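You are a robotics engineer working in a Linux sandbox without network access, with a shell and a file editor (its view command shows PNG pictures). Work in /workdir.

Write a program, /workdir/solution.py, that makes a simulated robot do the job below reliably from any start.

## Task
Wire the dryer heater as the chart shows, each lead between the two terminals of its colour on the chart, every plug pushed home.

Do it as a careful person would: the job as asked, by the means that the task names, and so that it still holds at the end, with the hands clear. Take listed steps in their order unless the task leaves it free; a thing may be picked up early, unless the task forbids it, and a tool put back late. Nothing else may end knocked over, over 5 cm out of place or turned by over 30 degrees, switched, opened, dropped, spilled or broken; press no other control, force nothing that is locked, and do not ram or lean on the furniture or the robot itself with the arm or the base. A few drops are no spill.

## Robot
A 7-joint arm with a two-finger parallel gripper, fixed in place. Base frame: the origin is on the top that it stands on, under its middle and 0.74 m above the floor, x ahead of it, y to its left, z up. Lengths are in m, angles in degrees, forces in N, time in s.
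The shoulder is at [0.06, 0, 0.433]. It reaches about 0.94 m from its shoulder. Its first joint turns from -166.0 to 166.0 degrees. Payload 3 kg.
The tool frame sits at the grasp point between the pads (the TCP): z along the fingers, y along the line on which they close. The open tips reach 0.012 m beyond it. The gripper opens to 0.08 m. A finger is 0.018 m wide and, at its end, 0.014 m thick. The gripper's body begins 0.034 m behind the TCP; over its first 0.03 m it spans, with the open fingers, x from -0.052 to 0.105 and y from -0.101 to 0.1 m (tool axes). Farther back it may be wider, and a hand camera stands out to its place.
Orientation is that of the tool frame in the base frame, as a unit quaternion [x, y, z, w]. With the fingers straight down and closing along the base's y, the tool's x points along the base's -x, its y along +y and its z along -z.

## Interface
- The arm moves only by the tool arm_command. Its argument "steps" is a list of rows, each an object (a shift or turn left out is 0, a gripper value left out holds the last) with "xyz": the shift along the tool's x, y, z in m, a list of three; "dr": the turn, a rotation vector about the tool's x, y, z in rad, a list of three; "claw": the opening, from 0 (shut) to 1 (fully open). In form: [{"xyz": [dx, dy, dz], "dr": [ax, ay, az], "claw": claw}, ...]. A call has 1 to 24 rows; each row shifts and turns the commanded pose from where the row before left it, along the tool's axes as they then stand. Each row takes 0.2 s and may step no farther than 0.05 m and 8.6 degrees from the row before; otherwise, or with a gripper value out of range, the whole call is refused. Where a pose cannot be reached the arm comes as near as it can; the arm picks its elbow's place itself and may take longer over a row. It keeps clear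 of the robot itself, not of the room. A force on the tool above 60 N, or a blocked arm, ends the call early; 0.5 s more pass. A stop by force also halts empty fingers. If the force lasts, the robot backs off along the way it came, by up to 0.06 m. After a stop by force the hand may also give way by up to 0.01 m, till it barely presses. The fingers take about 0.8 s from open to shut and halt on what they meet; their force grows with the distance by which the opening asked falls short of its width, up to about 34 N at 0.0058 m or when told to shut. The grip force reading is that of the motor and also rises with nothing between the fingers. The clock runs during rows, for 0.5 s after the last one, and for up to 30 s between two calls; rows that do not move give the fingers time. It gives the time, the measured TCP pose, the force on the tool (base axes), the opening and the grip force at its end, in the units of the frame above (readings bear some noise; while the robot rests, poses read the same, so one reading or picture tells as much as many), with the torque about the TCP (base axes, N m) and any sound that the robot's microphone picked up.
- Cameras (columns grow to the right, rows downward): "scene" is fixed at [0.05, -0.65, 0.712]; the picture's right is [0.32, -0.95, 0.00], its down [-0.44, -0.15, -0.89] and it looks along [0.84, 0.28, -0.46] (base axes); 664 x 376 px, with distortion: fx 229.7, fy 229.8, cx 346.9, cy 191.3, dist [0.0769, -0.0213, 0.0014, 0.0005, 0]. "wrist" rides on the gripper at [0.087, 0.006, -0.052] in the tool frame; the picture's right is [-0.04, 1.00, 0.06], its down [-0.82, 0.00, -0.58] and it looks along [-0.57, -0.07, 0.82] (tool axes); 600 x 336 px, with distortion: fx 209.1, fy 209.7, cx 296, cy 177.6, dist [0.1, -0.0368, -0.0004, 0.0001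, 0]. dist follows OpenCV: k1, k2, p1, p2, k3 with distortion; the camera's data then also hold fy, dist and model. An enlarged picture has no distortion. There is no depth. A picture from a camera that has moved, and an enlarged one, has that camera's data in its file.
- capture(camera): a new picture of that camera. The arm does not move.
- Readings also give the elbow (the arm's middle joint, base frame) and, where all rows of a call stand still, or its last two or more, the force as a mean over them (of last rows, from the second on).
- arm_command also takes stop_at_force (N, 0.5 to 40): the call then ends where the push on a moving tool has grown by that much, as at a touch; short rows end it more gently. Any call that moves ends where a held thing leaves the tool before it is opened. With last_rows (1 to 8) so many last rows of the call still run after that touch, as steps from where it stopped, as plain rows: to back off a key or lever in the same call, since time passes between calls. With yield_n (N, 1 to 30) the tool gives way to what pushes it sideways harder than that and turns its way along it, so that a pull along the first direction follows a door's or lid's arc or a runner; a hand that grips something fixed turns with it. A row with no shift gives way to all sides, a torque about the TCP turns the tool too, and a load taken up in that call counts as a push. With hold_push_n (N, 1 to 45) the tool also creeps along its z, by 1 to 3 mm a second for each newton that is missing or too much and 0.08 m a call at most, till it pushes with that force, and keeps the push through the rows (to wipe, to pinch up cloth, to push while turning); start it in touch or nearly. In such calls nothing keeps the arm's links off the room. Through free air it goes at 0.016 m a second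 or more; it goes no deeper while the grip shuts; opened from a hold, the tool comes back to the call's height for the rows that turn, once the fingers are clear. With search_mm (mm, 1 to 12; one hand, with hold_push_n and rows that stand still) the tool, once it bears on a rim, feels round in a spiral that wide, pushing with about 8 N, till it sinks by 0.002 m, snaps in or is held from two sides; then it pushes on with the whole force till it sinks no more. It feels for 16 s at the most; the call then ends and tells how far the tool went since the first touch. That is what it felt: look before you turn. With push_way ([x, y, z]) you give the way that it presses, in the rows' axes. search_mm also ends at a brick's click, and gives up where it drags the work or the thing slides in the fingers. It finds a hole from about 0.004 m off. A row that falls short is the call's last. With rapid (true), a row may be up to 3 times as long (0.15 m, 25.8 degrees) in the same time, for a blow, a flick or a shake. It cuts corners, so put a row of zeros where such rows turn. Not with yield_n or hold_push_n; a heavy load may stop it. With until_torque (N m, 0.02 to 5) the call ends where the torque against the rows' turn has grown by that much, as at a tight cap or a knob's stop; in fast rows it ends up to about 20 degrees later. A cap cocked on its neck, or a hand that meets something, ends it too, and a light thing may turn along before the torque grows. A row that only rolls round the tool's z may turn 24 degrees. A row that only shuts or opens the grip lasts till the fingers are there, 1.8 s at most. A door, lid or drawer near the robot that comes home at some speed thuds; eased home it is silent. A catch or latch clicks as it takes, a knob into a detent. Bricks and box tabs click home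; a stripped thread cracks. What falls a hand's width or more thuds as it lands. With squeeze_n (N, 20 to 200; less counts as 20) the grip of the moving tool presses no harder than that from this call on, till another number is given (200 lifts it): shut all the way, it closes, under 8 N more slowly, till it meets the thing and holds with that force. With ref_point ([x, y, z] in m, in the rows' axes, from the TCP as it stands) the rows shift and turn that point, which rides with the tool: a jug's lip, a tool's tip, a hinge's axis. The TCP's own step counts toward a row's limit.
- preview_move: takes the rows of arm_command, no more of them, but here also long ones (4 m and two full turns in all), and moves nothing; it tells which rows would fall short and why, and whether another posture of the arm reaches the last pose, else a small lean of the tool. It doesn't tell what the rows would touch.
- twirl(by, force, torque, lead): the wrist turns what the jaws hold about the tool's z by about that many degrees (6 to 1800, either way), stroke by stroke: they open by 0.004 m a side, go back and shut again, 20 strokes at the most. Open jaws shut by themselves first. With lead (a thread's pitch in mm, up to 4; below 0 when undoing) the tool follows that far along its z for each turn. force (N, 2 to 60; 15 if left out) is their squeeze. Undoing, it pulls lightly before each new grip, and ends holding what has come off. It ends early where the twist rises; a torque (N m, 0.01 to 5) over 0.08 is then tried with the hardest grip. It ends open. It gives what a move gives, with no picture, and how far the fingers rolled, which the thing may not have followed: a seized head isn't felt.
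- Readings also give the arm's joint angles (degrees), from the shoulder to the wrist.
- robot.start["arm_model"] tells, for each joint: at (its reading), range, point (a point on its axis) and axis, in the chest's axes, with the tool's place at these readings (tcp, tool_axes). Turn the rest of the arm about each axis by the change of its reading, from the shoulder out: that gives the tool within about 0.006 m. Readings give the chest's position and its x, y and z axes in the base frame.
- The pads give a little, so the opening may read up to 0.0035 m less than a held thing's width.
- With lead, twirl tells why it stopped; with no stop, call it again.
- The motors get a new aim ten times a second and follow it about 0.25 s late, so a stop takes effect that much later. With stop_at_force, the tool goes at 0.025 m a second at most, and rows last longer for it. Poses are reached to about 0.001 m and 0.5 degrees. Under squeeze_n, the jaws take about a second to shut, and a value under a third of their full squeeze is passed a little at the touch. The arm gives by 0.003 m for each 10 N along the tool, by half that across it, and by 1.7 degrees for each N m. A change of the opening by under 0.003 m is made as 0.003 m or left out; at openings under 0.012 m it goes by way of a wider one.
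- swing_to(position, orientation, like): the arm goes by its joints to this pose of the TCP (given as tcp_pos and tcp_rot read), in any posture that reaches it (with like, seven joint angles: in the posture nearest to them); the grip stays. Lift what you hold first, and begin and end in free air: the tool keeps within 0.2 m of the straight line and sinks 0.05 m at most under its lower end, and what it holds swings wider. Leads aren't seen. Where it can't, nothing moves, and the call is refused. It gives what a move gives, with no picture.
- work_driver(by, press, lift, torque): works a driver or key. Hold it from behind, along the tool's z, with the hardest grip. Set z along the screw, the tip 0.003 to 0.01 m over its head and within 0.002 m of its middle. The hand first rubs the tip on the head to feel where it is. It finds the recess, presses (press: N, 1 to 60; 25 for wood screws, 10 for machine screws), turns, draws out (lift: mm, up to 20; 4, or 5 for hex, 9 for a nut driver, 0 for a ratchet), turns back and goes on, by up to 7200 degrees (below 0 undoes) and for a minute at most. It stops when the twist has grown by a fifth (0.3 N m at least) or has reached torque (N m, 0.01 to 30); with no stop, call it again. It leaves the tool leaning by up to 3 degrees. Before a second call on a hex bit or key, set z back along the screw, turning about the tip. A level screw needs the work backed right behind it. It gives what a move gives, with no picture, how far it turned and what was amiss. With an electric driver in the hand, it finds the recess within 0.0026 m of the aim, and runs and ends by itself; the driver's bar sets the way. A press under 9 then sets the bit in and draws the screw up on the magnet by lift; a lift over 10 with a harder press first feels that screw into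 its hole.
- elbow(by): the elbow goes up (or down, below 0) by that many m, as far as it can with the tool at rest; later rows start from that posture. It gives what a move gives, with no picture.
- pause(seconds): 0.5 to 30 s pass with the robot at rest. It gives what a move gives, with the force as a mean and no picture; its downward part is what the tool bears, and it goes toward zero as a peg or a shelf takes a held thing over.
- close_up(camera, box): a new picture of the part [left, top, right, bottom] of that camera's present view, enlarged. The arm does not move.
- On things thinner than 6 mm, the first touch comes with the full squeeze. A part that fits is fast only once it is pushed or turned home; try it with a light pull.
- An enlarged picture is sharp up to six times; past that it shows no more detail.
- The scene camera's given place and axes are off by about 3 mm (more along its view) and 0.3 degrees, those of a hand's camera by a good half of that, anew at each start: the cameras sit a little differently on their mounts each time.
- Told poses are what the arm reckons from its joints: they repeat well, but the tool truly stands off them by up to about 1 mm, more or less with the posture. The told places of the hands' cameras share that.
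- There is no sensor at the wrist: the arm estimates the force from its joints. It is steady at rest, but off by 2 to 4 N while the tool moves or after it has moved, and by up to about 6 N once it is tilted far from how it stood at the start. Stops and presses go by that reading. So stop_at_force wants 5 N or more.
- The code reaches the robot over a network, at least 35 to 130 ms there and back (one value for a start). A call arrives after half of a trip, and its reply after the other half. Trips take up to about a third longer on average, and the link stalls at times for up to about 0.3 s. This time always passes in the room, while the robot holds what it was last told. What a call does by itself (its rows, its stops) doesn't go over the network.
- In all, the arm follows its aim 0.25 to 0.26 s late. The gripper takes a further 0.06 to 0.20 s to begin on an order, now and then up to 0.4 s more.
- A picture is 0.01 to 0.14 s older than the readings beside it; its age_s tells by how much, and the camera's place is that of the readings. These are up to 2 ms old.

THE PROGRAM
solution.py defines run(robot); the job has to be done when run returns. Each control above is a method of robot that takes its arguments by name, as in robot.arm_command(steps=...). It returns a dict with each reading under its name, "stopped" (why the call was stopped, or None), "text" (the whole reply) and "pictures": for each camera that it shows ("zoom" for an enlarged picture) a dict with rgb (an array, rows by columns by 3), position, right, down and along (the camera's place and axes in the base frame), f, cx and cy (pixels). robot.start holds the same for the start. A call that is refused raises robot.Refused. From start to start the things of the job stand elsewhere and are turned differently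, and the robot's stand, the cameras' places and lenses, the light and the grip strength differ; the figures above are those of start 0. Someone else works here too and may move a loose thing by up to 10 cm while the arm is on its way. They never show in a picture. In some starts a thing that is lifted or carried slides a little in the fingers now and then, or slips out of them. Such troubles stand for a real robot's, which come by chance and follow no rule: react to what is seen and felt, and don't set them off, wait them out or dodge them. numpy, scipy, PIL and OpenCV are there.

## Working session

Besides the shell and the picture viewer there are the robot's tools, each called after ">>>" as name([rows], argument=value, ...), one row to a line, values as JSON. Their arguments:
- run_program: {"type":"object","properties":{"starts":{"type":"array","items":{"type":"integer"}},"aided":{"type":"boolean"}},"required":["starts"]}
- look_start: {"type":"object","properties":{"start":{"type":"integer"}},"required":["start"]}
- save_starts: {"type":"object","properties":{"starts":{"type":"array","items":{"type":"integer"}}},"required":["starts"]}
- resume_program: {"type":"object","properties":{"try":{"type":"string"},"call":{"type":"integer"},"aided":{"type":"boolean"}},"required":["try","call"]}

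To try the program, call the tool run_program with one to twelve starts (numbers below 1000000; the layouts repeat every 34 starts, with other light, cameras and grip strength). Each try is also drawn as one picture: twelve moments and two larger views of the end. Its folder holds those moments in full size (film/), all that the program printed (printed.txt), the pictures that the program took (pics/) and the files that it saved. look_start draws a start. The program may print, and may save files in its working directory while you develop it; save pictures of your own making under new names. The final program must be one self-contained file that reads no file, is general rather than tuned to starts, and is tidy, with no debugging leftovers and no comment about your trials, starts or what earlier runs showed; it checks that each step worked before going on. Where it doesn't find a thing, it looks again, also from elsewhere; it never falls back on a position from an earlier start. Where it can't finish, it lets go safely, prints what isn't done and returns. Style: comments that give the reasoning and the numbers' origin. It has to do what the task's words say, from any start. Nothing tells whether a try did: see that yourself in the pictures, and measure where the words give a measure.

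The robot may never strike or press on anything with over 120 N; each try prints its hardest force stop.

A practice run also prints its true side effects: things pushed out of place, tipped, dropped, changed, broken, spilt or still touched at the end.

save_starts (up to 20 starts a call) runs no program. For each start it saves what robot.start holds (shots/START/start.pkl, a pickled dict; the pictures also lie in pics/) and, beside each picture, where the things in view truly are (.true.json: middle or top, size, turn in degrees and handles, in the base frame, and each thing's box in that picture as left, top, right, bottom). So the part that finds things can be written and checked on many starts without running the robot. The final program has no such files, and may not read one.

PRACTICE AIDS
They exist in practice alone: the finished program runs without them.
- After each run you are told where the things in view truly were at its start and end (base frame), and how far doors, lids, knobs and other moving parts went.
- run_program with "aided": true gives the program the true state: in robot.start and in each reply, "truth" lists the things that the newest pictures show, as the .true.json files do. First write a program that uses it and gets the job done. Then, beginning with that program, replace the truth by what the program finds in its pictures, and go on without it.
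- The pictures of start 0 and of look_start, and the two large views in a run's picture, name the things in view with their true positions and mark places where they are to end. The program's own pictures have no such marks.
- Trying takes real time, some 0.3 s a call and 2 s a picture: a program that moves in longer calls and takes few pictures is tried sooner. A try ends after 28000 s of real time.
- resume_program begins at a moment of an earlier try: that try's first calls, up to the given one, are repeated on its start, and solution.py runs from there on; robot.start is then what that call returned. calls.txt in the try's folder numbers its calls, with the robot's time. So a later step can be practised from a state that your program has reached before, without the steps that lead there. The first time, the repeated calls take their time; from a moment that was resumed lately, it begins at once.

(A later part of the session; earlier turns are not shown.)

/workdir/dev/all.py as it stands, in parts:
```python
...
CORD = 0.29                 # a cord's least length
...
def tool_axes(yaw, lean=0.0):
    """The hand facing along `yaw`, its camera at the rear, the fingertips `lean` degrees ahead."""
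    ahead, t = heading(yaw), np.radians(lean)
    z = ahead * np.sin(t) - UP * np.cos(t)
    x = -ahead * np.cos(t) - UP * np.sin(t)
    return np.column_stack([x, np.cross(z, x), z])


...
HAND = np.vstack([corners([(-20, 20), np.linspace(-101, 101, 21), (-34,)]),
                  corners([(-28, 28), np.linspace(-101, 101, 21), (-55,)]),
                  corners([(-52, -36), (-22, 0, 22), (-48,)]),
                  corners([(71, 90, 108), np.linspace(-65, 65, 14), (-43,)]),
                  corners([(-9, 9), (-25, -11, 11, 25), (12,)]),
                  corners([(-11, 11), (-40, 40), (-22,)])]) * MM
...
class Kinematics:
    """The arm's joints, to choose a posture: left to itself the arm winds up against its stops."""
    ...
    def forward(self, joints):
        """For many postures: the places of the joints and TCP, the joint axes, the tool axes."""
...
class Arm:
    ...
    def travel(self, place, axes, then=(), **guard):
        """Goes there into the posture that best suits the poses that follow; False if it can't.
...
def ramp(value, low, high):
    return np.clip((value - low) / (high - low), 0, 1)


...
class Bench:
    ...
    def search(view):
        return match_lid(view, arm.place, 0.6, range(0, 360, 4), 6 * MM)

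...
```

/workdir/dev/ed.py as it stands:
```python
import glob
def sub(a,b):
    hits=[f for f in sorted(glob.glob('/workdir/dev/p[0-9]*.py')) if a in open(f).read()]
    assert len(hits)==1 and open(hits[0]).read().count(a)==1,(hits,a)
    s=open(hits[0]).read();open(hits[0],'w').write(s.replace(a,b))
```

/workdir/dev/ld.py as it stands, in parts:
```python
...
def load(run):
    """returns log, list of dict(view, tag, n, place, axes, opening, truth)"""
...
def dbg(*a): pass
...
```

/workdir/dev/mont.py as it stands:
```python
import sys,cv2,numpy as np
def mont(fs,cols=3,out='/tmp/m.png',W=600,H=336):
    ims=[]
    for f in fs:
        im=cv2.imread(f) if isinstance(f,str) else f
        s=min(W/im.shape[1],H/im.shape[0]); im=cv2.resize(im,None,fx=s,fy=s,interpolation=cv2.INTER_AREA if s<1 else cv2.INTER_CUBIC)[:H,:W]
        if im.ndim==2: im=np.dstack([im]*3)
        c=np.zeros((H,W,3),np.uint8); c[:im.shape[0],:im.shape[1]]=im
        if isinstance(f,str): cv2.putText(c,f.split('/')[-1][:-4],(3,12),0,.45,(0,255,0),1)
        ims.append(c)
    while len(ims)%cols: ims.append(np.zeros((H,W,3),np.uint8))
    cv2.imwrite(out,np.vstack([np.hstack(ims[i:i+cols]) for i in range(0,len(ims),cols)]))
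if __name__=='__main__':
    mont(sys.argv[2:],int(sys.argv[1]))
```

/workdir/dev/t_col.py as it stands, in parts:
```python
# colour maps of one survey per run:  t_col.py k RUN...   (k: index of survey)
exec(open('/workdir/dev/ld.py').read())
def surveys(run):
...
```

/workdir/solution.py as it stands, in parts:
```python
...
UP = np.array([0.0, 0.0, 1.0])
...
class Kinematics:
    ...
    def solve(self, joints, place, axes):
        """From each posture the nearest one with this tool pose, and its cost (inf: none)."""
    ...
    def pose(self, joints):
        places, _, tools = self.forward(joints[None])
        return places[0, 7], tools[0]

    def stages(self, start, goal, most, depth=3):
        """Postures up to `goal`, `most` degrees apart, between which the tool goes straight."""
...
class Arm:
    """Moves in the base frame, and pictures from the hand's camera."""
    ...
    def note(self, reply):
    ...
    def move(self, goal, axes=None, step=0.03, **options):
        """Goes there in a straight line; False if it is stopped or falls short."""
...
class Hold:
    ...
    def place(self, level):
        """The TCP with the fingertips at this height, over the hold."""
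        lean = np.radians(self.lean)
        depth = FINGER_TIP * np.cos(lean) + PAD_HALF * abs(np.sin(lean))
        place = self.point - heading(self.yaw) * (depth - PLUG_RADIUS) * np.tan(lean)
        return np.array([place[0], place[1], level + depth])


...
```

View /tmp/m.png

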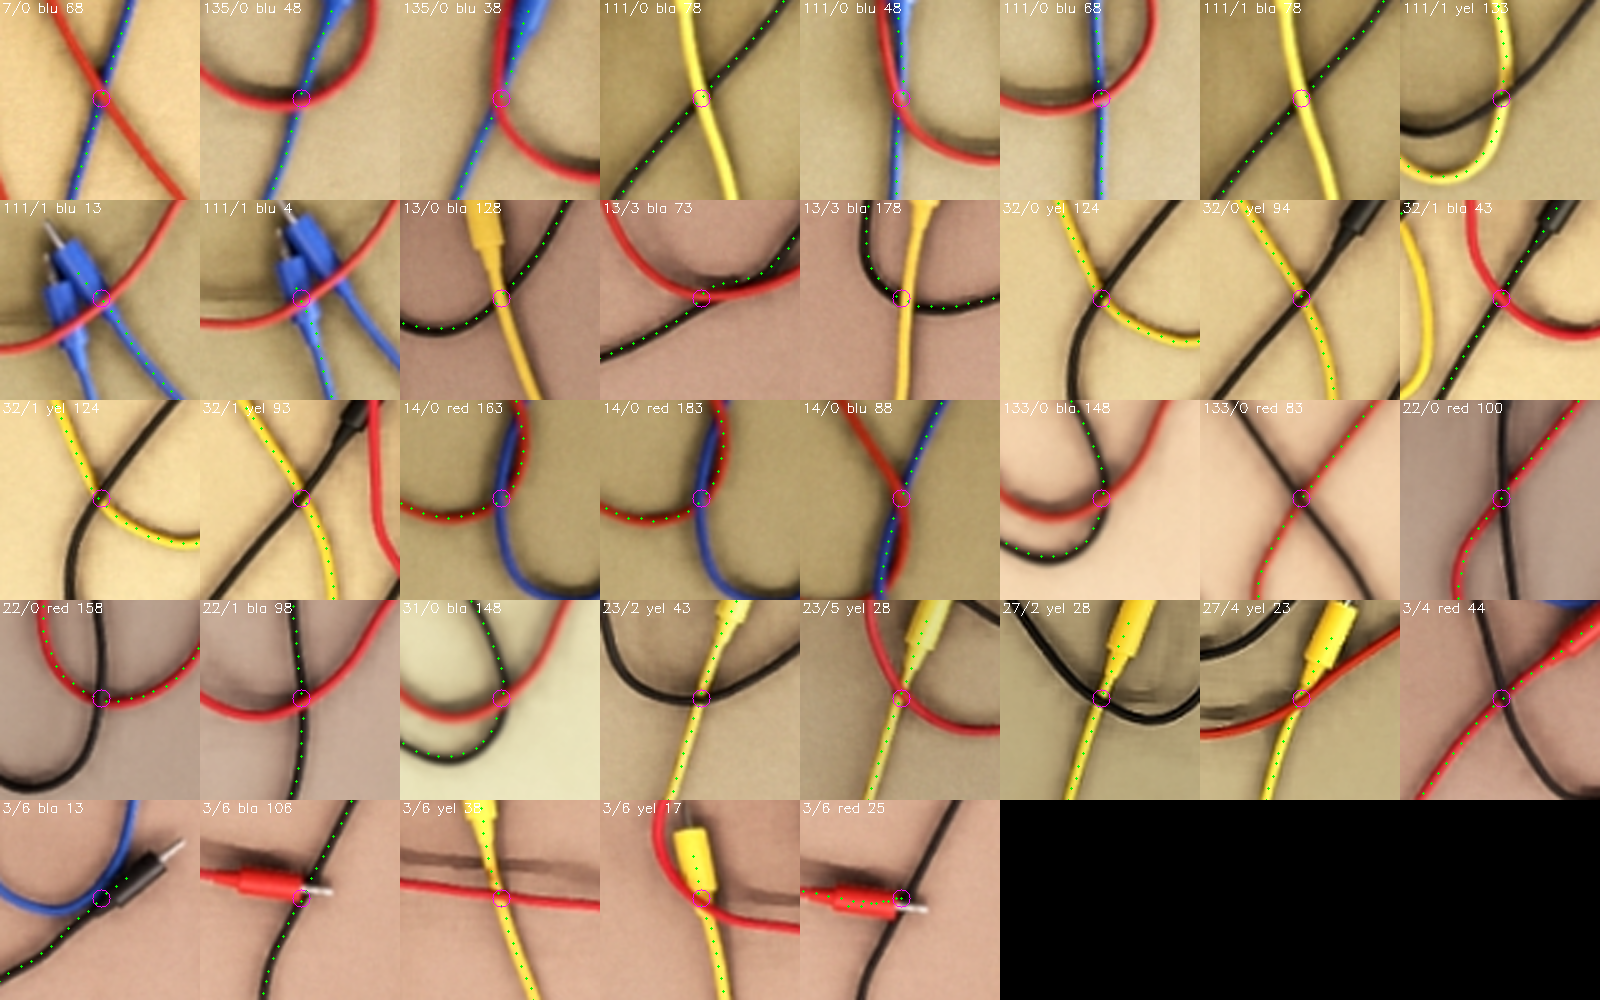

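```bash
cd /workdir; cd dev; python3 - <<'EOF'
from ed import sub
sub("return 2.5 * ramp(nearest, CORD * 2 / 3, 0.08)","return 2 * ramp(nearest, CORD * 2 / 3, 0.08)")
EOF
cd ..; cat dev/rec.py | head -60; sed -n 298,304p runs/030_start116/calls.txt | cut -c1-330; grep -n "^#30[0-3]\|^ *30[0-3]" runs/030_start116/calls.txt | cut -c1-300
```

```text
# ---- development recorder
import pickle as _pickle, traceback as _tb, time as _time
np.set_printoptions(precision=4, suppress=True, linewidth=200)
_LOG = []; _TXT = []
def dbg(*a): _TXT.append(' '.join(str(x) for x in a))
def keep(name, v): _LOG.append({'call': 'keep', 'name': name, 'value': v})
class _Rec:
    def __init__(s, r): s.r = r; s.start = r.start; s.Refused = r.Refused; s.n = 0; _LOG.append({'call': 'start', 'n': 0, 'reply': dict(r.start)})
    def __getattr__(s, name):
        def f(**k):
            s.n += 1
            o = getattr(s.r, name)(**k)
            _LOG.append({'call': name, 'n': s.n, 'args': k, 'reply': dict(o)})
            if 'tcp_pos' in o and name != 'pause':
                dbg(f'   #{s.n}', name[:5], len(k.get('steps', [])), o['time'], o['tcp_pos'], o['force'], o['grip_width'], [int(j) for j in o['joint angles']], o.get('heard', ''), (o['stopped'] or '')[:90])
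            elif name != 'pause': dbg(f'   #{s.n}', name, o['text'][:150] if name == 'preview_move' else '')
            return o
        return f
_run = run
def run(robot):
    t = _time.time()
    try: _run(_Rec(robot))
    except Exception: print(_tb.format_exc()[-900:])
    print('real', round(_time.time() - t), 'cpu', round(_time.process_time()))
    for e in _LOG:
        if 'reply' in e:
            e['reply']['pictures'] = {c: dict(p, rgb=cv2.imencode('.png', p['rgb'])[1]) for c, p in e['reply'].get('pictures', {}).items()}
    _pickle.dump(_LOG, open('log.pkl', 'wb')); open('dbg.txt', 'w').write('\n'.join(_TXT) + '\n')
298 418.0 s arm_command
299 419.3 s swing_to
300 420.6 s swing_to
301 420.8 s preview_move
302 422.3 s arm_command
303 422.5 s preview_move
304 424.1 s arm_command
300:300 420.6 s swing_to
301:301 420.8 s preview_move
302:302 422.3 s arm_command
303:303 422.5 s preview_move
```

```bash
cd /workdir; cat > /tmp/exp.py <<'EOF'

def run(robot):
    import pickle
    arm = Arm(robot)
    K = arm.kinematics
    start = np.array([-4, 44, 27, 121, 132, -25, 84.]); goal = np.array([4, 37, -6, 128, 3, 14, 84.])
    st = K.stages(start, goal, 40)
    for s in st: print(s.round(), K.pose(s)[0].round(3), K.pose(s)[1][:, 2].round(2))
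    def sw(j, dz):
        p, a = K.pose(j)
        (jj,), _ = K.solve(j[None], p + UP * dz, a)
        try:
            arm.note(robot.swing_to(position=(p + UP * dz).tolist(), like=jj.tolist(), orientation=Rotation.from_matrix(a).as_quat().tolist()))
            print('ok', dz, arm.joints, arm.place, arm.force); return True
        except robot.Refused as e:
            print('refused', dz, jj.round(), e); return False
    for dz in (0, 0.02, 0.04, 0.07):
        if dz: arm.move(np.array([*arm.place[:2], 0.0784 + dz]))
        if all(sw(s, dz) for s in st[2:]): break
EOF
python3 - <<'EOF'
import pickle
L=pickle.load(open('/workdir/runs/030_start116/log.pkl','rb'))
print([k for k in L[0]['reply']])
e=[e for e in L if e.get('n')==300][0];print([k for k in e['reply']], e['reply']['pictures'].keys())
EOF
ls runs/028_start12; grep -n "def run" -A25 runs/028_start12/solution.py 2>/dev/null | tail -60 | head -40
```

```text
['stopped', 'text', 'time', 'tcp_pos', 'tcp_rot', 'force', 'moment', 'grip_width', 'finger_force', 'joint angles', 'elbow', 'chest position', 'chest axes', 'pictures', 'arm_model']
['stopped', 'text', 'time', 'tcp_pos', 'tcp_rot', 'force', 'moment', 'grip_width', 'finger_force', 'joint angles', 'elbow', 'chest position', 'chest axes', 'pictures'] dict_keys([])
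calls.txt
dbg.txt
film
film.png
log.pkl
printed.txt
solution.py
1537:def run(robot):
1538-    arm, wiring = Arm(robot), None
1539-    try:
1540-        wiring = Wiring(arm, size_up(arm))
1541-        wiring.wire()
1542-        print("All eight plugs are home.")
1543-    except (Stuck, robot.Refused) as trouble:
1544-        terminals = [index + 1 for index in (wiring.unfinished() if wiring else range(8))]
1545-        print(f"Terminals {terminals} are not wired: {trouble}")
1546-    try:
1547-        if wiring:
1548-            wiring.stand_clear()
1549-    except (Stuck, robot.Refused) as trouble:
1550-        print(f"The hand is not clear of the work: {trouble}")
1551-    dbg('END', wiring.planner.survey(), len(wiring.planner.tried)); print('rounds', len(wiring.planner.tried))
1552-
1553-
1554:def run(robot):
1555-    import types
1556-    arm = Arm.__new__(Arm); arm.robot = robot; arm.heard = set(); arm.note(robot.start)
1557-    inward = heading(yaw_of(-arm.axes[:, 0])); p0 = arm.place.copy(); axes = arm.axes
1558-    def say(t): print(t, '%.1f %.0fN' % ((arm.place - p0) @ inward / MM, -arm.force @ inward), arm.heard or '', (arm.stopped or '')[:40], end=' | ')
1559-    def go(mm, n): arm.command([{"xyz": (axes.T @ inward * mm * MM).tolist()}] * n)
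1560-    say('start')
1561-    go(-1, 3); say('ease')
1562-    for a in (6, -12, 12, -12, 12, -6):
1563-        arm.command([{"dr": (axes.T @ inward * np.radians(a / 3)).tolist()}] * 3); say('w')
1564-
1565-
1566-# ---- development recorder
1567-import pickle as _pickle, traceback as _tb, time as _time
1568-np.set_printoptions(precision=4, suppress=True, linewidth=200)
1569-_LOG = []; _TXT = []
1570-def dbg(*a): _TXT.append(' '.join(str(x) for x in a))
1571-def keep(name, v): _LOG.append({'call': 'keep', 'name': name, 'value': v})
1572-class _Rec:
1573-    def __init__(s, r): s.r = r; s.start = r.start; s.Refused = r.Refused; s.n = 0; _LOG.append({'call': 'start', 'n': 0, 'reply': dict(r.start)})
1574-    def __getattr__(s, name):
1575-        def f(**k):
1576-            s.n += 1
```

```bash
cd /workdir; python3 - <<'EOF'
import pickle,numpy as np
L=pickle.load(open('/workdir/runs/030_start116/log.pkl','rb'))
s=L[0]['reply']
d={k:s[k] for k in ('arm_model','chest position','tcp_rot')}
t=open('/tmp/exp.py').read().replace('''    arm = Arm(robot)
    K = arm.kinematics
''',f'''    arm = Arm.__new__(Arm); arm.robot = robot; arm.heard = set(); arm.note(robot.start)
    K = arm.kinematics = Kinematics({d!r})
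''')
open('/tmp/exp.py','w').write(t)
EOF
dev/mk /tmp/exp.py
```

```text
(no output)
```

>>> resume_program(try="030_start116", call=300)

```text
start 116: the program ran to its end; ended at 424 s after 7 calls; force stops 0; side effects: dh red lead b is still touched; picture: runs/031_start116/film.png
truly, at the start (base frame, m): yellow lead middle [0.668, 0.193, -0.001]; yellow plug middle [0.707, 0.098, 0.002], turned -173.0 degrees; yellow plug middle [0.651, 0.091, 0.002], turned -173.0 degrees; black lead middle [0.61, 0.049, -0.001]; black plug middle [0.664, -0.039, 0.002], turned -164.0 degrees; black plug middle [0.61, -0.055, 0.002], turned -164.0 degrees; red lead middle [0.442, 0.039, 0.0]; red plug middle [0.513, -0.036, 0.002], turned -152.0 degrees; red plug middle [0.464, -0.06, 0.002], turned -154.0 degrees; blue lead middle [0.367, 0.062, 0.0]; blue plug middle [0.367, -0.036, 0.002], turned 160.0 degrees; blue plug middle [0.313, -0.03, 0.002], turned 165.0 degrees
truly, at the end (base frame, m): yellow lead middle [0.668, 0.193, -0.001]; yellow plug middle [0.707, 0.098, 0.003], turned -173.0 degrees; yellow plug middle [0.65, 0.091, 0.003], turned -174.0 degrees; black lead middle [0.693, 0.069, 0.001]; black plug middle [0.78, -0.001, 0.003], turned -156.0 degrees; black plug middle [0.626, -0.043, 0.003], turned 156.0 degrees; red lead middle [0.582, 0.056, 0.07]; red plug middle [0.634, -0.067, 0.042], turned -177.0 degrees; red plug middle [0.478, 0.06, 0.141], turned 110.0 degrees; blue lead middle [0.525, 0.076, 0.021]; blue plug middle [0.457, 0.008, 0.005], turned 111.0 degrees; blue plug middle [0.425, 0.046, 0.003], turned 119.0 degrees; wiring chart middle [0.42, -0.35, 0.134], turned 165.0 degrees
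[ 77.  51. -50. 139.  88.  36. 139.] [0.472 0.084 0.08 ] [ 0.02 -0.   -1.  ]
[ 69.  48. -46. 137.  83.  32. 126.] [0.489 0.068 0.08 ] [ 0.02 -0.01 -1.  ]
[ 53.  41. -34. 136.  70.  22. 117.] [0.505 0.051 0.081] [ 0.02 -0.01 -1.  ]
[ 35.  36. -21. 136.  51.  14. 113.] [0.522 0.035 0.081] [ 0.02 -0.02 -1.  ]
[ 19.  36. -13. 133.  27.  12.  98.] [0.554 0.002 0.082] [ 0.02 -0.04 -1.  ]
[  4.  37.  -6. 128.   3.  14.  84.] [ 0.587 -0.031  0.083] [ 0.02 -0.05 -1.  ]
refused 0 [ 53.  41. -34. 136.  70.  22. 117.] it found no way there; nothing moved
refused 0.02 [ 60.  41. -42. 137.  70.  26. 118.] it found no way there; nothing moved
refused 0.04 [ 67.  41. -50. 139.  71.  31. 118.] it found no way there; nothing moved
refused 0.07 [ 77.  43. -61. 140.  71.  38. 119.] it found no way there; nothing moved
real 4 cpu 1
```

```bash
cd /workdir; grep -n "^SHORT" -B14 runs/030_start134/dbg.txt | grep -v "close_up\|every row" | sed 's/  */ /g; s/,//g' | cut -c1-150 | head -70; grep -c "^SHORT" runs/0{24,25,29,30}_*/dbg.txt | grep -v ":0"; grep -c "^HELD BACK None" runs/0{24,25,29,30}_*/dbg.txt | grep -v ":0"; python3 - <<'EOF'
import pickle
L=pickle.load(open('/workdir/runs/030_start116/log.pkl','rb'))
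print(L[0]['reply']['arm_model']['range'])
EOF
```

```text
486- #372 arm_c 3 540.2 [0.247 0.3084 0.0737] [-0.8 1.2 1.0] 0.0106 [59 36 10 132 135 -12 92] 
487- #373 arm_c 1 540.9 [0.2471 0.3084 0.0736] [-1.0 1.2 0.8] 0.0106 [59 36 10 132 135 -12 92] 
488-travel [0.4914 0.4823 0.0737] -38 [ 69. 53. -20. 100. 5. 30. 91.] 0.1
489- #374 swing 0 542.0 [0.2777 0.3301 0.0736] [-1.0 2.6 2.0] 0.0106 [50 40 17 126 126 -19 80] 
490- #375 swing 0 543.3 [0.3084 0.3519 0.0736] [-1.2 2.3 2.4] 0.0106 [43 45 22 117 127 -26 59] 
491-refused it found no way there; nothing moved
493- #378 arm_c 2 545.5 [0.3388 0.3732 0.074] [-1.4 1.9 2.4] 0.0106 [40 50 25 108 128 -32 39] 
494-refused it found no way there; nothing moved
496- #381 arm_c 2 547.6 [0.3679 0.3949 0.0731] [-0.2 1.4 3.0] 0.0106 [56 53 1 93 165 -32 -10] 
497-refused it found no way there; nothing moved
498-refused it found no way there; nothing moved
499- #384 preview_move would fall short: row 1 (row 1: joint 5 6 at its end (1 is at the shoulder); short by 0.072 m and 30.0 degrees; another posture
500:SHORT
501-refused it found no way there; nothing moved
502- #386 preview_move would fall short: row 1 (row 1: joint 5 6 at its end (1 is at the shoulder); short by 0.149 m and 60.0 degrees; another posture
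503:SHORT
--
562- #437 arm_c 16 621.0 [0.2332 0.3151 0.0045] [-0.6 3.0 2.6] 0.026 [59 49 9 122 141 -10 84] stopped in row 16: the force on the tool changed by as m
563-TOUCH [-0.1 0.6 -0.9] -9.5
564- #438 arm_c 1 621.7 [0.2329 0.3141 0.0053] [-1.0 3.6 1.3] 0.026 [59 49 9 123 141 -10 84] 
565- #439 arm_c 2 622.9 [0.2329 0.3142 0.0052] [-1.1 3.8 1.3] 0.0106 [59 49 9 123 141 -10 84] 
566-GRIP 0.0106
567-
568- #440 arm_c 3 626.1 [0.233 0.3142 0.0733] [-1.3 2.8 1.5] 0.0106 [51 39 17 128 142 -17 81] 
569- #441 arm_c 1 626.9 [0.2332 0.3146 0.0744] [-1.6 2.8 1.6] 0.0106 [51 39 17 128 142 -17 81] 
570-travel [0.4913 0.4824 0.0737] -38 [ 69. 53. -19. 100. 6. 30. 90.] 0.1
571- #442 swing 0 628.1 [0.2658 0.335 0.0741] [-2.8 1.7 1.3] 0.0106 [47 42 19 121 139 -22 63] 
572- #443 swing 0 629.1 [0.2987 0.3558 0.074] [-1.7 2.0 1.4] 0.0106 [42 47 24 114 133 -29 51] 
573- #444 swing 0 630.5 [0.3302 0.3774 0.0738] [-2.9 2.2 -0.6] 0.0106 [43 50 20 104 141 -32 26] 
574-refused it found no way there; nothing moved
575- #446 preview_move would fall short: row 1 (row 1: joint 5 6 at its end (1 is at the shoulder); short by 0.011 m and 4.0 degrees; another posture 
576:SHORT
577-refused it found no way there; nothing moved
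578- #448 preview_move would fall short: row 1 (row 1: joint 5 6 at its end (1 is at the shoulder); short by 0.088 m and 36.0 degrees; another posture
579:SHORT
580-refused it found no way there; nothing moved
581- #450 preview_move would fall short: row 1 (row 1: joint 5 6 at its end (1 is at the shoulder); short by 0.172 m and 69.0 degrees; another posture
582:SHORT
--
688- #539 arm_c 15 761.3 [0.2357 0.3315 0.0042] [-1.1 3.2 4.0] 0.0251 [58 50 12 122 130 -12 99] stopped in row 15: the force on the tool changed by as
689-TOUCH [ 0.2 0.1 -1.2] -9.8
690- #540 arm_c 1 762.2 [0.236 0.3317 0.0054] [-1.8 3.4 2.9] 0.0251 [58 49 12 122 130 -12 99] 
691- #541 arm_c 2 763.6 [0.236 0.3317 0.0053] [-1.8 3.3 2.9] 0.0106 [58 49 12 122 130 -12 99] 
692-GRIP 0.0106
693-
694- #542 arm_c 3 766.9 [0.236 0.3312 0.0733] [-1.1 3.2 2.2] 0.0106 [48 41 22 127 132 -20 95] 
695- #543 arm_c 1 767.6 [0.2362 0.3324 0.0742] [-1.4 3.3 1.7] 0.0106 [47 41 23 127 132 -20 94] 
696-travel [0.4904 0.4831 0.0737] -38 [ 62. 51. -13. 100. -6. 30. 98.] 0.2
697- #544 swing 0 769.0 [0.268 0.3515 0.0741] [-1.8 3.1 3.6] 0.0106 [43 44 24 119 132 -25 67] 
698- #545 swing 0 770.2 [0.2996 0.3706 0.0742] [-0.8 2.9 1.4] 0.0106 [43 48 23 111 136 -30 52] 
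699- #546 swing 0 771.6 [0.3321 0.3894 0.0745] [-1.0 2.2 2.2] 0.0106 [47 51 16 101 147 -32 24] 
700-refused it found no way there; nothing moved
701- #548 preview_move would fall short: row 1 (row 1: joint 5 6 at its end (1 is at the shoulder); short by 0.014 m and 6.0 degrees; another posture 
702:SHORT
703-refused it found no way there; nothing moved
704- #550 preview_move would fall short: row 1 (row 1: joint 5 6 at its end (1 is at the shoulder); short by 0.093 m and 41.0 degrees; another posture
705:SHORT
706-refused it found no way there; nothing moved
707- #552 preview_move would fall short: row 1 (row 1: joint 5 6 at its end (1 is at the shoulder); short by 0.13 m and 57.0 degrees; another posture 
708:SHORT
709-refused it found no way there; nothing moved
710- #554 preview_move would fall short: row 1 (row 1: joint 5 6 at its end (1 is at the shoulder); short by 0.167 m and 72.0 degrees; another posture
711:SHORT
--
721- #561 arm_c 3 781.3 [0.1877 0.3336 0.0739] [-1.3 3.6 2.1] 0.0106 [61 38 14 128 145 -16 69] 
722- #562 arm_c 13 784.5 [0.188 0.3335 0.0096] [-1.6 3.8 3.6] 0.0106 [68 48 8 123 143 -10 72] 
723- #563 arm_c 2 786.4 [0.188 0.3336 0.0097] [-1.6 3.9 3.7] 0.0796 [68 48 8 123 143 -10 72] 
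724- #564 arm_c 3 789.5 [0.188 0.3331 0.0737] [-3.1 3.6 1.6] 0.0796 [60 38 15 128 143 -16 70] 
725- #565 arm_c 2 790.5 [0.1879 0.3333 0.0735] [-3.1 3.6 1.6] 0.0796 [60 38 15 128 143 -16 70] 
726- #566 arm_c 2 792.8 [0.1877 0.3331 0.1192] [-2.2 2.0 1.5] 0.0796 [54 32 22 131 146 -21 67] 
runs/025_start13/dbg.txt:3
runs/025_start16/dbg.txt:2
runs/025_start4/dbg.txt:10
runs/029_start31/dbg.txt:1
runs/030_start116/dbg.txt:1
runs/030_start134/dbg.txt:10
runs/025_start16/dbg.txt:1
runs/025_start4/dbg.txt:3
runs/029_start31/dbg.txt:1
runs/030_start116/dbg.txt:1
runs/030_start134/dbg.txt:3
[[-164.0, 164.0], [-99.0, 99.0], [-164.0, 164.0], [6.0, 174.0], [-164.0, 164.0], [-33.0, 179.0], [-209.0, 119.0]]
```

```bash
cd /workdir; cat > /tmp/k.py <<'EOF'
exec(open('/workdir/dev/ld.py').read())
L=pickle.load(open('/workdir/runs/030_start116/log.pkl','rb'))
K=Kinematics(L[0]['reply'])
def path(a,b):
    a,b=np.array(a,float),np.array(b,float)
    J=np.linspace(a,b,21);P,_,T=K.forward(J);p=P[:,7]
    line=np.linspace(p[0],p[-1],21)
    return 'sink %.3f stray %.3f tilt %.0f dmax %.0f'%(min(p[0,2],p[-1,2])-p[:,2].min(),np.linalg.norm(p-line,axis=1).max(),np.degrees(np.arccos(np.clip(T[:,:,2]@T[0,:,2],-1,1))).max(),abs(a-b).max())
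print('refused',path([-10,47,27,115,133,-29,46],[53,41,-34,136,70,22,117]))
print('refused',path([-3,51,7,96,163,-32,-48],[4,37,-6,128,3,14,84]))
print('ok free',path([77,23,-58,145,62,30,118],[-11,35,34,118,150,-29,25]))
print('direct',path([-4,44,27,121,132,-25,84],[4,37,-6,128,3,14,84]))
print('direct',path([59,36,10,132,135,-12,92],[69,53,-20,100,5,30,91]))
import re
for r in sorted(glob.glob('/workdir/runs/02[459]_*/dbg.txt')+glob.glob('/workdir/runs/030_*/dbg.txt')):
    last=None
    for l in open(r):
        m=re.search(r'#(\d+) (\w+) .*\] (0\.\d+) (\[[-\d, ]+\])',l)
        if not m: continue
        j=eval(m[4])
        if m[2]=='swing' and float(m[3])<0.016 and abs(np.subtract(j,last)).max()>45: print(r[14:-8],m[1],m[3],last,j,path(last,j))
        last=j
EOF
python3 /tmp/k.py | tr -d , | cut -c1-170 | head -40
```

```text
refused sink 0.035 stray 0.047 tilt 11 dmax 71
refused sink 0.000 stray 0.129 tilt 23 dmax 160
ok free sink 0.035 stray 0.079 tilt 18 dmax 93
direct sink 0.005 stray 0.084 tilt 17 dmax 129
direct sink 0.005 stray 0.078 tilt 15 dmax 130
025_start8 379 0.01 [-32 34 22 145 -77 12 -24] [1 29 -3 152 -28 -2 -60] sink 0.005 stray 0.016 tilt 3 dmax 49
```

```bash
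cd /workdir/dev; python3 - <<'EOF'
from ed import sub
sub('''    def solve(self, joints, place, axes):
        """From each posture the nearest one with this tool pose, and its cost (inf: none)."""
''','''    def solve(self, joints, place, axes, lever=0.3):
        """From each posture the nearest one with this tool pose, and its cost (inf: none).

        A radian counts as `lever` metres.
        """
''')
sub('''            # A radian counts as 0.3 m.
''','')
sub("0.3 * twist])","lever * twist])")
sub("0.3 * hinges])","lever * hinges])")
sub('''            (middle,), _ = self.solve(middle[None], wanted, upright.as_matrix() @ tools[1])
            if np.linalg.norm(self.pose(middle)[0] - wanted) < 0.02:
                return (self.stages(start, middle, most, depth - 1)
                        + self.stages(middle, goal, most, depth - 1))
''','''            # Where the wrist bends over to its other side, the tool has to tilt with the forearm.
            flips = start[5] * goal[5] < 0 and abs(goal - start)[4] > 45
            (middle,), _ = self.solve(middle[None], wanted, upright.as_matrix() @ tools[1],
                                      0 if flips else 0.3)
            if np.linalg.norm(self.pose(middle)[0] - wanted) < 0.02:
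                return (self.stages(start, middle, most, depth - 1)
                        + self.stages(middle, goal, most, depth - 1))
''')
EOF
grep -n "^LID\|^OVER\|^BODY\|^SOCKET_Z" p*.py
cat > /tmp/k.py <<'EOF'
exec(open('/workdir/dev/ld.py').read())
L=pickle.load(open('/workdir/runs/030_start116/log.pkl','rb'))
K=Kinematics(L[0]['reply'])
def path(a,b):
    a,b=np.array(a,float),np.array(b,float)
    J=np.linspace(a,b,21);P,_,T=K.forward(J);p=P[:,7]
    line=np.linspace(p[0],p[-1],21)
    low=min((pp+HAND[:-30]@t.T)[:,2].min() for pp,t in zip(p,T))
    return 'sink %.3f stray %.3f dtilt %.0f tilt %.0f low %.3f'%(min(p[0,2],p[-1,2])-p[:,2].min(),np.linalg.norm(p-line,axis=1).max(),np.degrees(np.arccos(np.clip(T[:,:,2]@T[0,:,2],-1,1))).max(),np.degrees(np.arccos(-T[:,2,2])).max(),low)
for a,b,m in (([-4,44,27,121,132,-25,84],[4,37,-6,128,3,14,84],40),([59,36,10,132,135,-12,92],[69,53,-20,100,5,30,91],40),([10,-10,0,140,0,30,60],[2,41,31,118,132,-31,83],100)):
    a,b=np.array(a,float),np.array(b,float);print()
    for s in K.stages(a,b,m): print(s.round(),path(a,s));a=s
EOF
python3 /tmp/k.py
```

```text
p1_core.py:24:SOCKET_Z = 41.5 * MM

[-18.  46.  37. 125. 108. -26.  71.] sink 0.001 stray 0.004 dtilt 5 tilt 6 low 0.109
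[-18.  45.  35. 125. 107. -23.  55.] sink 0.000 stray 0.000 dtilt 3 tilt 9 low 0.110
[  1.  35.  12. 136.  70.  -6.  84.] sink 0.005 stray 0.011 dtilt 4 tilt 12 low 0.099
[  2.  35.   2. 135.  37.   4.  84.] sink 0.000 stray 0.006 dtilt 4 tilt 11 low 0.105
[  4.  37.  -6. 128.   3.  14.  84.] sink 0.000 stray 0.006 dtilt 9 tilt 8 low 0.107

[ 63.  35.   3. 133. 104.  -2.  92.] sink 0.001 stray 0.006 dtilt 8 tilt 11 low 0.101
[ 64.  38.  -6. 128.  71.   9.  92.] sink 0.000 stray 0.006 dtilt 4 tilt 13 low 0.100
[ 73.  45. -19. 118.  35.  17.  96.] sink 0.001 stray 0.004 dtilt 11 tilt 12 low 0.097
[ 69.  53. -20. 100.   5.  30.  91.] sink 0.001 stray 0.008 dtilt 11 tilt 13 low 0.095

[  7.  -6.   7. 148.  35.  16.  66.] sink 0.000 stray 0.009 dtilt 11 tilt 26 low 0.326
[  8.   4.  18. 149.  70.  -1.  72.] sink 0.000 stray 0.010 dtilt 4 tilt 28 low 0.262
[-30.  27.  60. 133. 113. -24.  38.] sink 0.004 stray 0.021 dtilt 6 tilt 28 low 0.229
[-15.  29.  46. 128. 121. -25.  52.] sink 0.000 stray 0.001 dtilt 6 tilt 21 low 0.222
[  2.  41.  31. 118. 132. -31.  83.] sink 0.000 stray 0.003 dtilt 12 tilt 15 low 0.157
```

```bash
cd /workdir; python3 - <<'EOF'
import pickle,numpy as np
ds=[]
for r in (116,134):
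    s=pickle.load(open(f'/workdir/runs/030_start{r}/log.pkl','rb'))[0]['reply']
    ds.append({k:s[k] for k in ('arm_model','chest position','tcp_rot')})
open('/tmp/exp.py','w').write(f'''

def run(robot):
    arm = Arm.__new__(Arm); arm.robot = robot; arm.heard = set(); arm.note(robot.start)
    k = int(arm.place[0] < 0.3)
    K = arm.kinematics = Kinematics({ds!r}[k])
    goal, yaw = [([0.5806, -0.0343, 0.0784], -87), ([0.4914, 0.4823, 0.0737], -38)][k]
    p, a = arm.place, arm.axes
    print(arm.travel(np.array(goal), tool_axes(yaw), stop_at_force=12), arm.joints, arm.stopped)
    print(arm.travel(p, a, stop_at_force=12), arm.joints, arm.stopped)
''')
EOF
dev/mk /tmp/exp.py; sed -n 371,375p runs/030_start134/calls.txt
```

```text
371 540.9 s arm_command
372 542.0 s swing_to
373 543.3 s swing_to
374 543.4 s preview_move
375 545.5 s arm_command
```

>>> resume_program(try="030_start116", call=298)

```text
start 116: the program ran to its end; ended at 436 s after 24 calls; force stops 0; side effects: dh red lead b is still touched; picture: runs/032_start116/film.png
truly, at the start (base frame, m): yellow lead middle [0.668, 0.193, -0.001]; yellow plug middle [0.707, 0.098, 0.002], turned -173.0 degrees; yellow plug middle [0.651, 0.091, 0.002], turned -173.0 degrees; black lead middle [0.61, 0.049, -0.001]; black plug middle [0.664, -0.039, 0.002], turned -164.0 degrees; black plug middle [0.61, -0.055, 0.002], turned -164.0 degrees; red lead middle [0.442, 0.039, 0.0]; red plug middle [0.513, -0.036, 0.002], turned -152.0 degrees; red plug middle [0.464, -0.06, 0.002], turned -154.0 degrees; blue lead middle [0.367, 0.062, 0.0]; blue plug middle [0.367, -0.036, 0.002], turned 160.0 degrees; blue plug middle [0.313, -0.03, 0.002], turned 165.0 degrees
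truly, at the end (base frame, m): yellow lead middle [0.668, 0.193, -0.001]; yellow plug middle [0.707, 0.098, 0.003], turned -173.0 degrees; yellow plug middle [0.65, 0.091, 0.003], turned -174.0 degrees; black lead middle [0.693, 0.069, 0.001]; black plug middle [0.78, -0.001, 0.003], turned -156.0 degrees; black plug middle [0.626, -0.043, 0.003], turned 156.0 degrees; red lead middle [0.574, 0.057, 0.041]; red plug middle [0.634, -0.067, 0.042], turned -177.0 degrees; red plug middle [0.446, 0.094, 0.072], turned 83.0 degrees; blue lead middle [0.527, 0.077, 0.006]; blue plug middle [0.46, 0.007, 0.003], turned 119.0 degrees; blue plug middle [0.425, 0.044, 0.003], turned 122.0 degrees; wiring chart middle [0.42, -0.35, 0.134], turned 165.0 degrees
False [-33.9  56.7  42.8 107.3 123.5 -32.6 -20.8] None
True [ -3.1  43.6  24.9 121.2 135.3 -24.6  82.7] None
real 27 cpu 1
```

>>> resume_program(try="030_start134", call=373)

```text
start 134: the program ran to its end; ended at 550 s after 3 calls; force stops 1, the hardest at 107 N; side effects: dh black lead a is still touched; picture: runs/033_start134/film.png
truly, at the start (base frame, m): yellow lead middle [0.402, 0.526, -0.006]; yellow plug middle [0.503, 0.533, -0.002], turned -102.0 degrees; yellow plug middle [0.491, 0.478, -0.002], turned -102.0 degrees; black lead middle [0.357, 0.535, -0.004]; black plug middle [0.409, 0.447, -0.002], turned -162.0 degrees; black plug middle [0.36, 0.436, -0.002], turned -161.0 degrees; red lead middle [0.262, 0.366, -0.006]; red plug middle [0.364, 0.356, -0.002], turned -112.0 degrees; red plug middle [0.343, 0.304, -0.002], turned -112.0 degrees; blue lead middle [0.165, 0.245, -0.006]; blue plug middle [0.266, 0.26, -0.002], turned -97.0 degrees; blue plug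 middle [0.259, 0.205, -0.002], turned -97.0 degrees; wiring chart middle [0.743, 0.257, 0.126], turned -122.0 degrees
truly, at the end (base frame, m): yellow lead middle [0.402, 0.526, -0.006]; yellow plug middle [0.503, 0.533, -0.002], turned -102.0 degrees; yellow plug middle [0.491, 0.478, -0.002], turned -102.0 degrees; black lead middle [0.353, 0.412, 0.039]; black plug middle [0.305, 0.348, 0.069], turned 131.0 degrees; black plug middle [0.414, 0.33, 0.035], turned -128.0 degrees; red lead middle [0.413, 0.473, 0.017]; red plug middle [0.466, 0.396, 0.035], turned -129.0 degrees; red plug middle [0.496, 0.434, 0.035], turned -128.0 degrees; blue lead middle [0.293, 0.331, 0.015]; blue plug middle [0.393, 0.304, 0.034], turned -128.0 degrees; blue plug middle [0.341, 0.238, 0.035], turned -129.0 degrees; wiring chart middle [0.743, 0.257, 0.126], turned -122.0 degrees
False [ 30.9  40.8  22.7 129.1 111.  -20.5  55. ] the force on the tool passed its limit at 107 N (the readings are from after the stop); the commanded pose is now the measured one
True [ 38.6  47.   28.4 119.  120.  -29.2  65.5] None
real 8 cpu 1
```

```bash
cd /workdir; for r in runs/03[23]_*; do dev/rg $r 0 100; done
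```

```text
travel [ 0.5806 -0.0343 0.0784] -87 [ -4. 37. 0. 128. -0. 15. 83.] 0.0
#1 swing 0 419.4 [0.4824 0.0608 0.0785] [1.4 0.3 0.9] 0.0109 [-19 46 37 125 109 -25 70]
#3 arm_c 3 421.0 [0.4992 0.0454 0.0787] [0.1 -0.8 0.4] 0.0109 [-21 46 37 124 106 -24 54]
refused it found no way there; nothing moved
refused it found no way there; nothing moved
#7 arm_c 2 422.8 [0.5142 0.029 0.0778] [2.0 0.2 0.4] 0.0109 [-23 44 36 127 98 -20 45]
refused it found no way there; nothing moved
refused it found no way there; nothing moved
#11 arm_c 4 425.5 [0.5476 -0.0022 0.0787] [0.2 -0.5 1.9] 0.0109 [-33 56 42 107 123 -32 -20]
refused it found no way there; nothing moved
refused it found no way there; nothing moved
#14 preview_move would fall short: row 1 (row 1: joint 5 6 at its end (1 is at the shoulder); short by 0.019 m and 12.0 degrees; another posture of th
SHORT
#15 preview_move would fall short: row 1 (row 1: joint 5 6 at its end (1 is at the shoulder); short by 0.019 m and 12.0 degrees; another posture of th
travel [0.4499 0.093 0.079 ] 155 [ -4. 44. 26. 121. 135. -25. 83.] 4.9
#17 arm_c 3 428.0 [0.5239 0.021 0.0788] [1.4 0.4 -0.8] 0.0109 [-23 50 32 110 134 -27 -2]
#19 arm_c 3 430.2 [0.4992 0.0449 0.0788] [1.1 -1.4 2.1] 0.0109 [-13 46 25 113 142 -25 18]
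#21 arm_c 3 432.3 [0.4741 0.0695 0.0788] [0.9 -2.5 -0.2] 0.0109 [-4 43 19 116 147 -23 42]
#22 swing 0 433.6 [0.474 0.0696 0.0791] [2.4 0.3 0.5] 0.0109 [-14 46 32 119 127 -26 61]
#24 arm_c 3 435.6 [0.4498 0.0929 0.0782] [1.4 -0.8 -0.1] 0.0109 [-3 43 24 121 135 -24 82]
travel [ 0.5806 -0.0343 0.0784] -87 [ 18. 39. -17. 126. 35. 19. 58.] 0.2
#1 swing 0 545.6 [0.3704 0.2657 0.0742] [-3.8 5.4 4.4] 0.0106 [30 40 22 129 111 -20 55] passed its limit at 107 N (the readings are from after the sto
travel [0.3081 0.3514 0.0735] -131 [ 45. 45. 21. 117. 129. -26. 58.] 5.0
#3 arm_c 4 550.5 [0.3082 0.3518 0.074] [1.1 0.0 2.6] 0.0106 [38 47 28 119 120 -29 65]
```

```bash
cd /workdir; cat > /tmp/k.py <<'EOF'
import pickle,glob,numpy as np,re
np.set_printoptions(precision=3,suppress=True,linewidth=200)
L=pickle.load(open('/workdir/runs/033_start134/log.pkl','rb'))
print(L[0]['reply']['joint angles'],L[0]['reply']['time'],L[0]['reply']['tcp_pos'])
print({k:np.array(v) for k,v in L[1]['args'].items()});print(L[1]['reply']['text'][:700])
rows=[]
for r in sorted(glob.glob('/workdir/runs/02[459]_*')+glob.glob('/workdir/runs/030_*')):
    L=pickle.load(open(r+'/log.pkl','rb'));last=None;lt=0
    for e in L:
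        o=e.get('reply',{})
        if e['call']=='swing_to':
            j=np.array(o['joint angles'])
            rows.append((r[14:],e['n'],o['time']-last['time'],abs(j-last['joint angles']).max(),abs(j-e['args']['like']).max(),o['grip_width'],np.linalg.norm(np.subtract(o['tcp_pos'],last['tcp_pos'])),o['tcp_pos'][2],prev,last['joint angles'],o['joint angles']))
        if 'tcp_pos' in o: last=o
        if e['call']!='keep': prev=e['call']
pickle.dump(rows,open('/tmp/sw.pkl','wb'))
print(len(rows),sum(r[5]<.016 for r in rows))
for r in sorted(rows,key=lambda r:-r[4])[:6]: print(r[:2],np.array(r[2:8]))
import matplotlib
EOF
python3 /tmp/k.py
```

```text
[43.8, 45.6, 22.4, 117.7, 127.9, -26.4, 59.1] 544.2 [0.3081, 0.3514, 0.0735]
{'position': array([0.376, 0.255, 0.074]), 'like': array([ 30.565,  40.235,  21.552, 129.945, 110.5  , -19.808,  53.764]), 'orientation': array([0.862, 0.504, 0.05 , 0.029])}
time: 545.6
tcp_pos: [0.3704, 0.2657, 0.0742]
tcp_rot: [0.866, 0.497, 0.049, 0.026]
force: [-3.8, 5.4, 4.4]
moment: [-0.41, 0.21, -0.05]
grip_width: 0.0106
finger_force: 21.1
joint angles: [30.9, 40.8, 22.7, 129.1, 111.0, -20.5, 55.0]
elbow: [0.2699, 0.163, 0.622]
chest position: [-0.0, 0.0001, 0.4328]
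chest axes: [[1.0, -0.0001, 0.0], [0.0001, 1.0, 0.0], [0.0, 0.0, 1.0]]
stops so far: 1, the hardest at 107 N
stopped: the force on the tool passed its limit at 107 N (the readings are from after the stop); the commanded pose is now the measured one
3490 245
('030_start134', 356) [  4.    116.    114.8     0.08    0.031   0.164]
('030_start116', 329) [  1.4    19.3   114.424   0.08    0.04    0.159]
('030_start134', 424) [  3.7   105.5   112.448   0.08    0.032   0.164]
('030_start134', 526) [  4.    111.8   111.44    0.08    0.033   0.163]
('030_start134', 567) [  1.5    30.6   110.637   0.08    0.043   0.155]
('030_start134', 461) [  1.4    21.4   108.306   0.08    0.043   0.154]Traceback (most recent call last):
  File "/tmp/k.py", line 19, in <module>
    import matplotlib
ModuleNotFoundError: No module named 'matplotlib'
```

View /workdir/runs/033_start134/film.png

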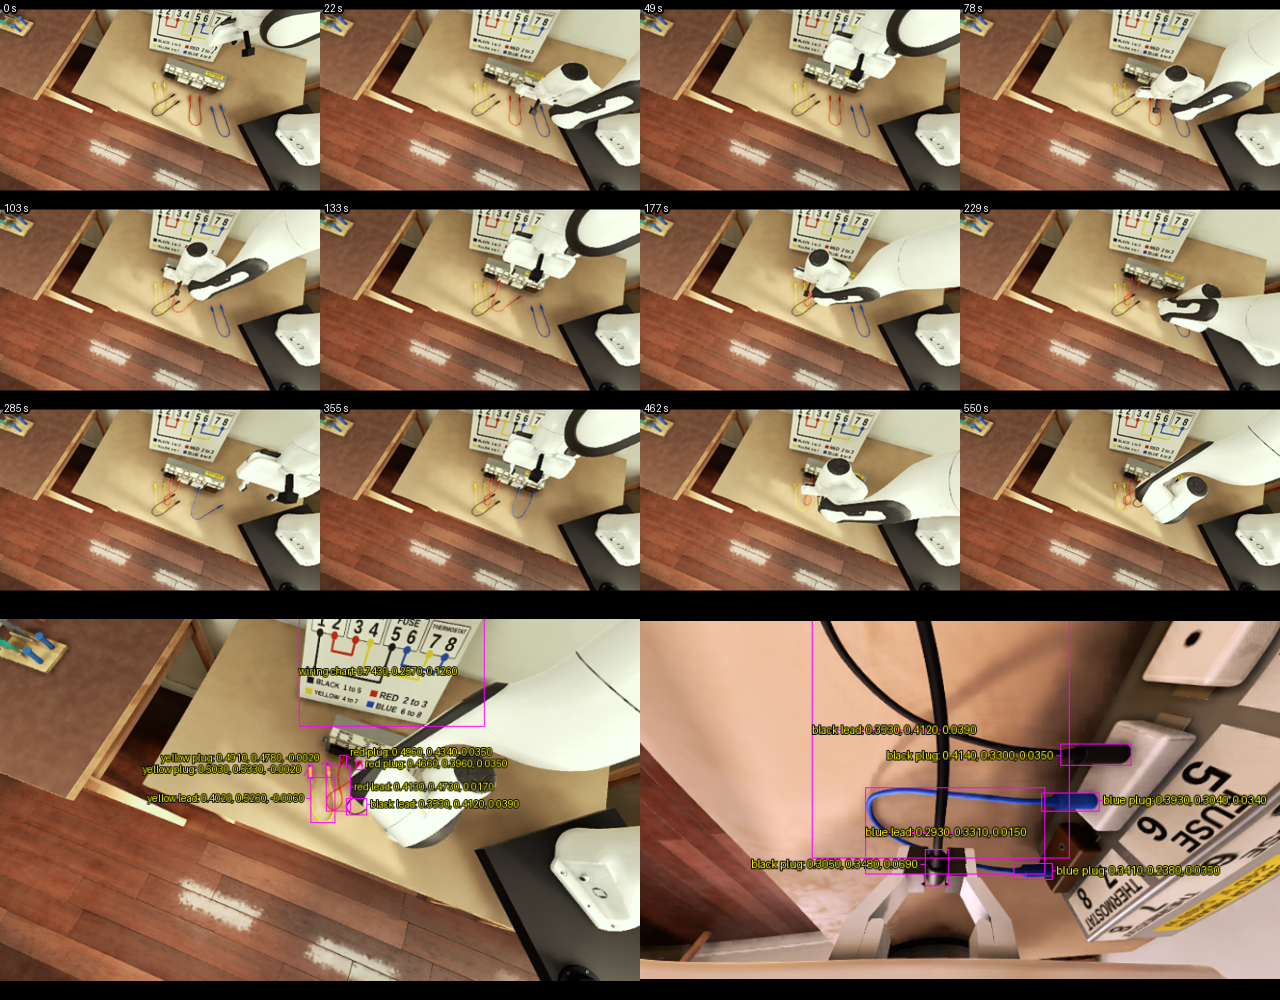

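```bash
cd /workdir; cat > /tmp/k.py <<'EOF'
import pickle,glob,numpy as np,re
np.set_printoptions(precision=0,suppress=True,linewidth=200)
rows=pickle.load(open('/tmp/sw.pkl','rb'))
f=lambda j:' '.join('%d'%v for v in j)
print('off-like',sum(r[4]>15 for r in rows))
C={}
for r in sorted(rows,key=lambda r:-r[4])[:14:2]:
    if r[0] not in C: C[r[0]]=pickle.load(open('/workdir/runs/'+r[0]+'/log.pkl','rb'))
    e=[e for e in C[r[0]] if e.get('n')==r[1]][0]
    print(r[:2],r[5],'%.2f'%r[7],'|',f(r[9]),'| like',f(e['args']['like']),'| got',f(r[10]))
print('flips done')
fl=[r for r in rows if r[9][5]*r[10][5]<0 and abs(r[9][4]-r[10][4])>30]
print(len(fl))
for r in sorted(fl,key=lambda r:r[7])[:12]: print(r[:2],r[5],'%.2f'%r[7],'t%.1f'%r[2],'|',f(r[9]),'|',f(r[10]))
print('held swings, largest')
for r in sorted([r for r in rows if r[5]<.016],key=lambda r:-r[3])[:8]: print(r[:2],r[5],'%.2f'%r[7],'t%.1f'%r[2],'|',f(r[9]),'|',f(r[10]))
EOF
python3 /tmp/k.py; grep -c "^refused" runs/0{24,25,29,30}_*/dbg.txt | grep -v ":0" | tr '\n' ' '; grep -h "^refused" runs/0{24,25,29,30}_*/dbg.txt | sort | uniq -c
```

```text
off-like 74
('030_start134', 356) 0.08 0.16 | 135 37 -69 143 75 43 118 | like 140 44 -67 144 81 43 130 | got 25 38 46 122 133 -32 47
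('030_start134', 424) 0.08 0.16 | 122 20 -53 147 61 27 118 | like 136 31 -60 147 75 31 125 | got 23 39 51 126 127 -32 47
('030_start134', 567) 0.0796 0.15 | 54 32 22 131 146 -21 67 | like 151 43 -69 152 83 42 131 | got 40 29 30 129 151 -25 36
('030_start116', 281) 0.0799 0.17 | 77 23 -58 145 62 30 118 | like 88 37 -63 143 76 36 125 | got -11 35 34 118 150 -29 25
('030_start134', 546) 0.0106 0.07 | 43 48 23 111 136 -30 52 | like 122 62 -54 129 83 42 123 | got 47 51 16 101 147 -32 24
('030_start116', 282) 0.0799 0.15 | -11 35 34 118 150 -29 25 | like 97 53 -66 141 86 46 137 | got 0 36 25 117 149 -28 41
('030_start134', 444) 0.0106 0.07 | 42 47 24 114 133 -29 51 | like 118 57 -51 131 80 37 120 | got 43 50 20 104 141 -32 26
flips done
72
('030_start135', 38) 0.0801 0.07 t2.2 | -1 38 -37 161 -58 -25 -51 | -51 30 4 150 -123 2 0
('025_start18', 33) 0.0794 0.07 t1.7 | 64 31 0 148 -3 0 -78 | 65 30 -6 153 -37 -4 -49
('030_start135', 30) 0.0801 0.07 t2.5 | -24 30 6 153 37 -4 -132 | 1 31 -11 150 98 6 -183
('029_start26', 33) 0.0795 0.07 t2.2 | -59 29 6 153 43 -4 -138 | -25 31 -19 151 99 10 -183
('030_start126', 22) 0.08 0.07 t1.8 | 80 15 -21 159 17 6 82 | 48 30 14 154 63 -8 54
('029_start26', 30) 0.0795 0.07 t1.7 | -59 30 0 149 6 0 -107 | -59 29 6 153 43 -4 -138
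('029_start26', 69) 0.0107 0.07 t1.8 | -72 29 17 151 53 1 -149 | -83 30 20 155 14 -2 -118
('029_start32', 203) 0.0102 0.07 t1.6 | 62 30 0 149 87 0 17 | 54 30 2 150 55 -1 40
('029_start32', 160) 0.0102 0.07 t1.6 | 66 31 -6 146 57 4 36 | 52 29 1 151 23 0 62
('025_start8', 379) 0.01 0.07 t2.4 | -32 34 22 145 -77 12 -24 | 1 29 -3 152 -28 -2 -60
('024_start40', 33) 0.08 0.07 t2.0 | 13 29 10 153 59 -5 -140 | 41 30 -11 152 105 6 -177
('029_start31', 152) 0.0099 0.07 t1.6 | 36 30 2 149 -48 1 -44 | 45 29 0 152 -16 -1 -69
held swings, largest
('025_start8', 379) 0.01 0.07 t2.4 | -32 34 22 145 -77 12 -24 | 1 29 -3 152 -28 -2 -60
('030_start121', 342) 0.0101 0.08 t2.0 | -57 32 -16 151 -117 -13 -44 | -76 27 -2 163 -80 -3 -88
('030_start116', 321) 0.0109 0.08 t2.6 | 4 44 7 111 164 -25 -3 | 0 43 20 119 142 -24 41
('025_start8', 73) 0.0101 0.07 t1.8 | 30 34 -21 145 0 4 -80 | 44 38 -27 143 41 8 -112
('025_start15', 223) 0.0101 0.07 t1.6 | 32 32 2 142 -14 4 -84 | 47 33 -4 142 26 5 -115
('030_start134', 392) 0.0106 0.07 t1.6 | 57 42 5 116 158 -20 11 | 67 33 5 137 140 -6 52
('029_start26', 69) 0.0107 0.07 t1.8 | -72 29 17 151 53 1 -149 | -83 30 20 155 14 -2 -118
('030_start108', 349) 0.01 0.08 t1.8 | -31 28 9 157 -138 7 39 | -23 29 13 152 -102 6 0
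runs/024_start2/dbg.txt:1 runs/024_start40/dbg.txt:1 runs/025_start13/dbg.txt:2 runs/025_start16/dbg.txt:7 runs/025_start4/dbg.txt:6 runs/025_start8/dbg.txt:1 runs/029_start31/dbg.txt:12 runs/030_start111/dbg.txt:1 runs/030_start116/dbg.txt:6 runs/030_start121/dbg.txt:1 runs/030_start126/dbg.txt:3 runs/030_start134/dbg.txt:17 runs/030_start135/dbg.txt:2      60 refused it found no way there; nothing moved
```

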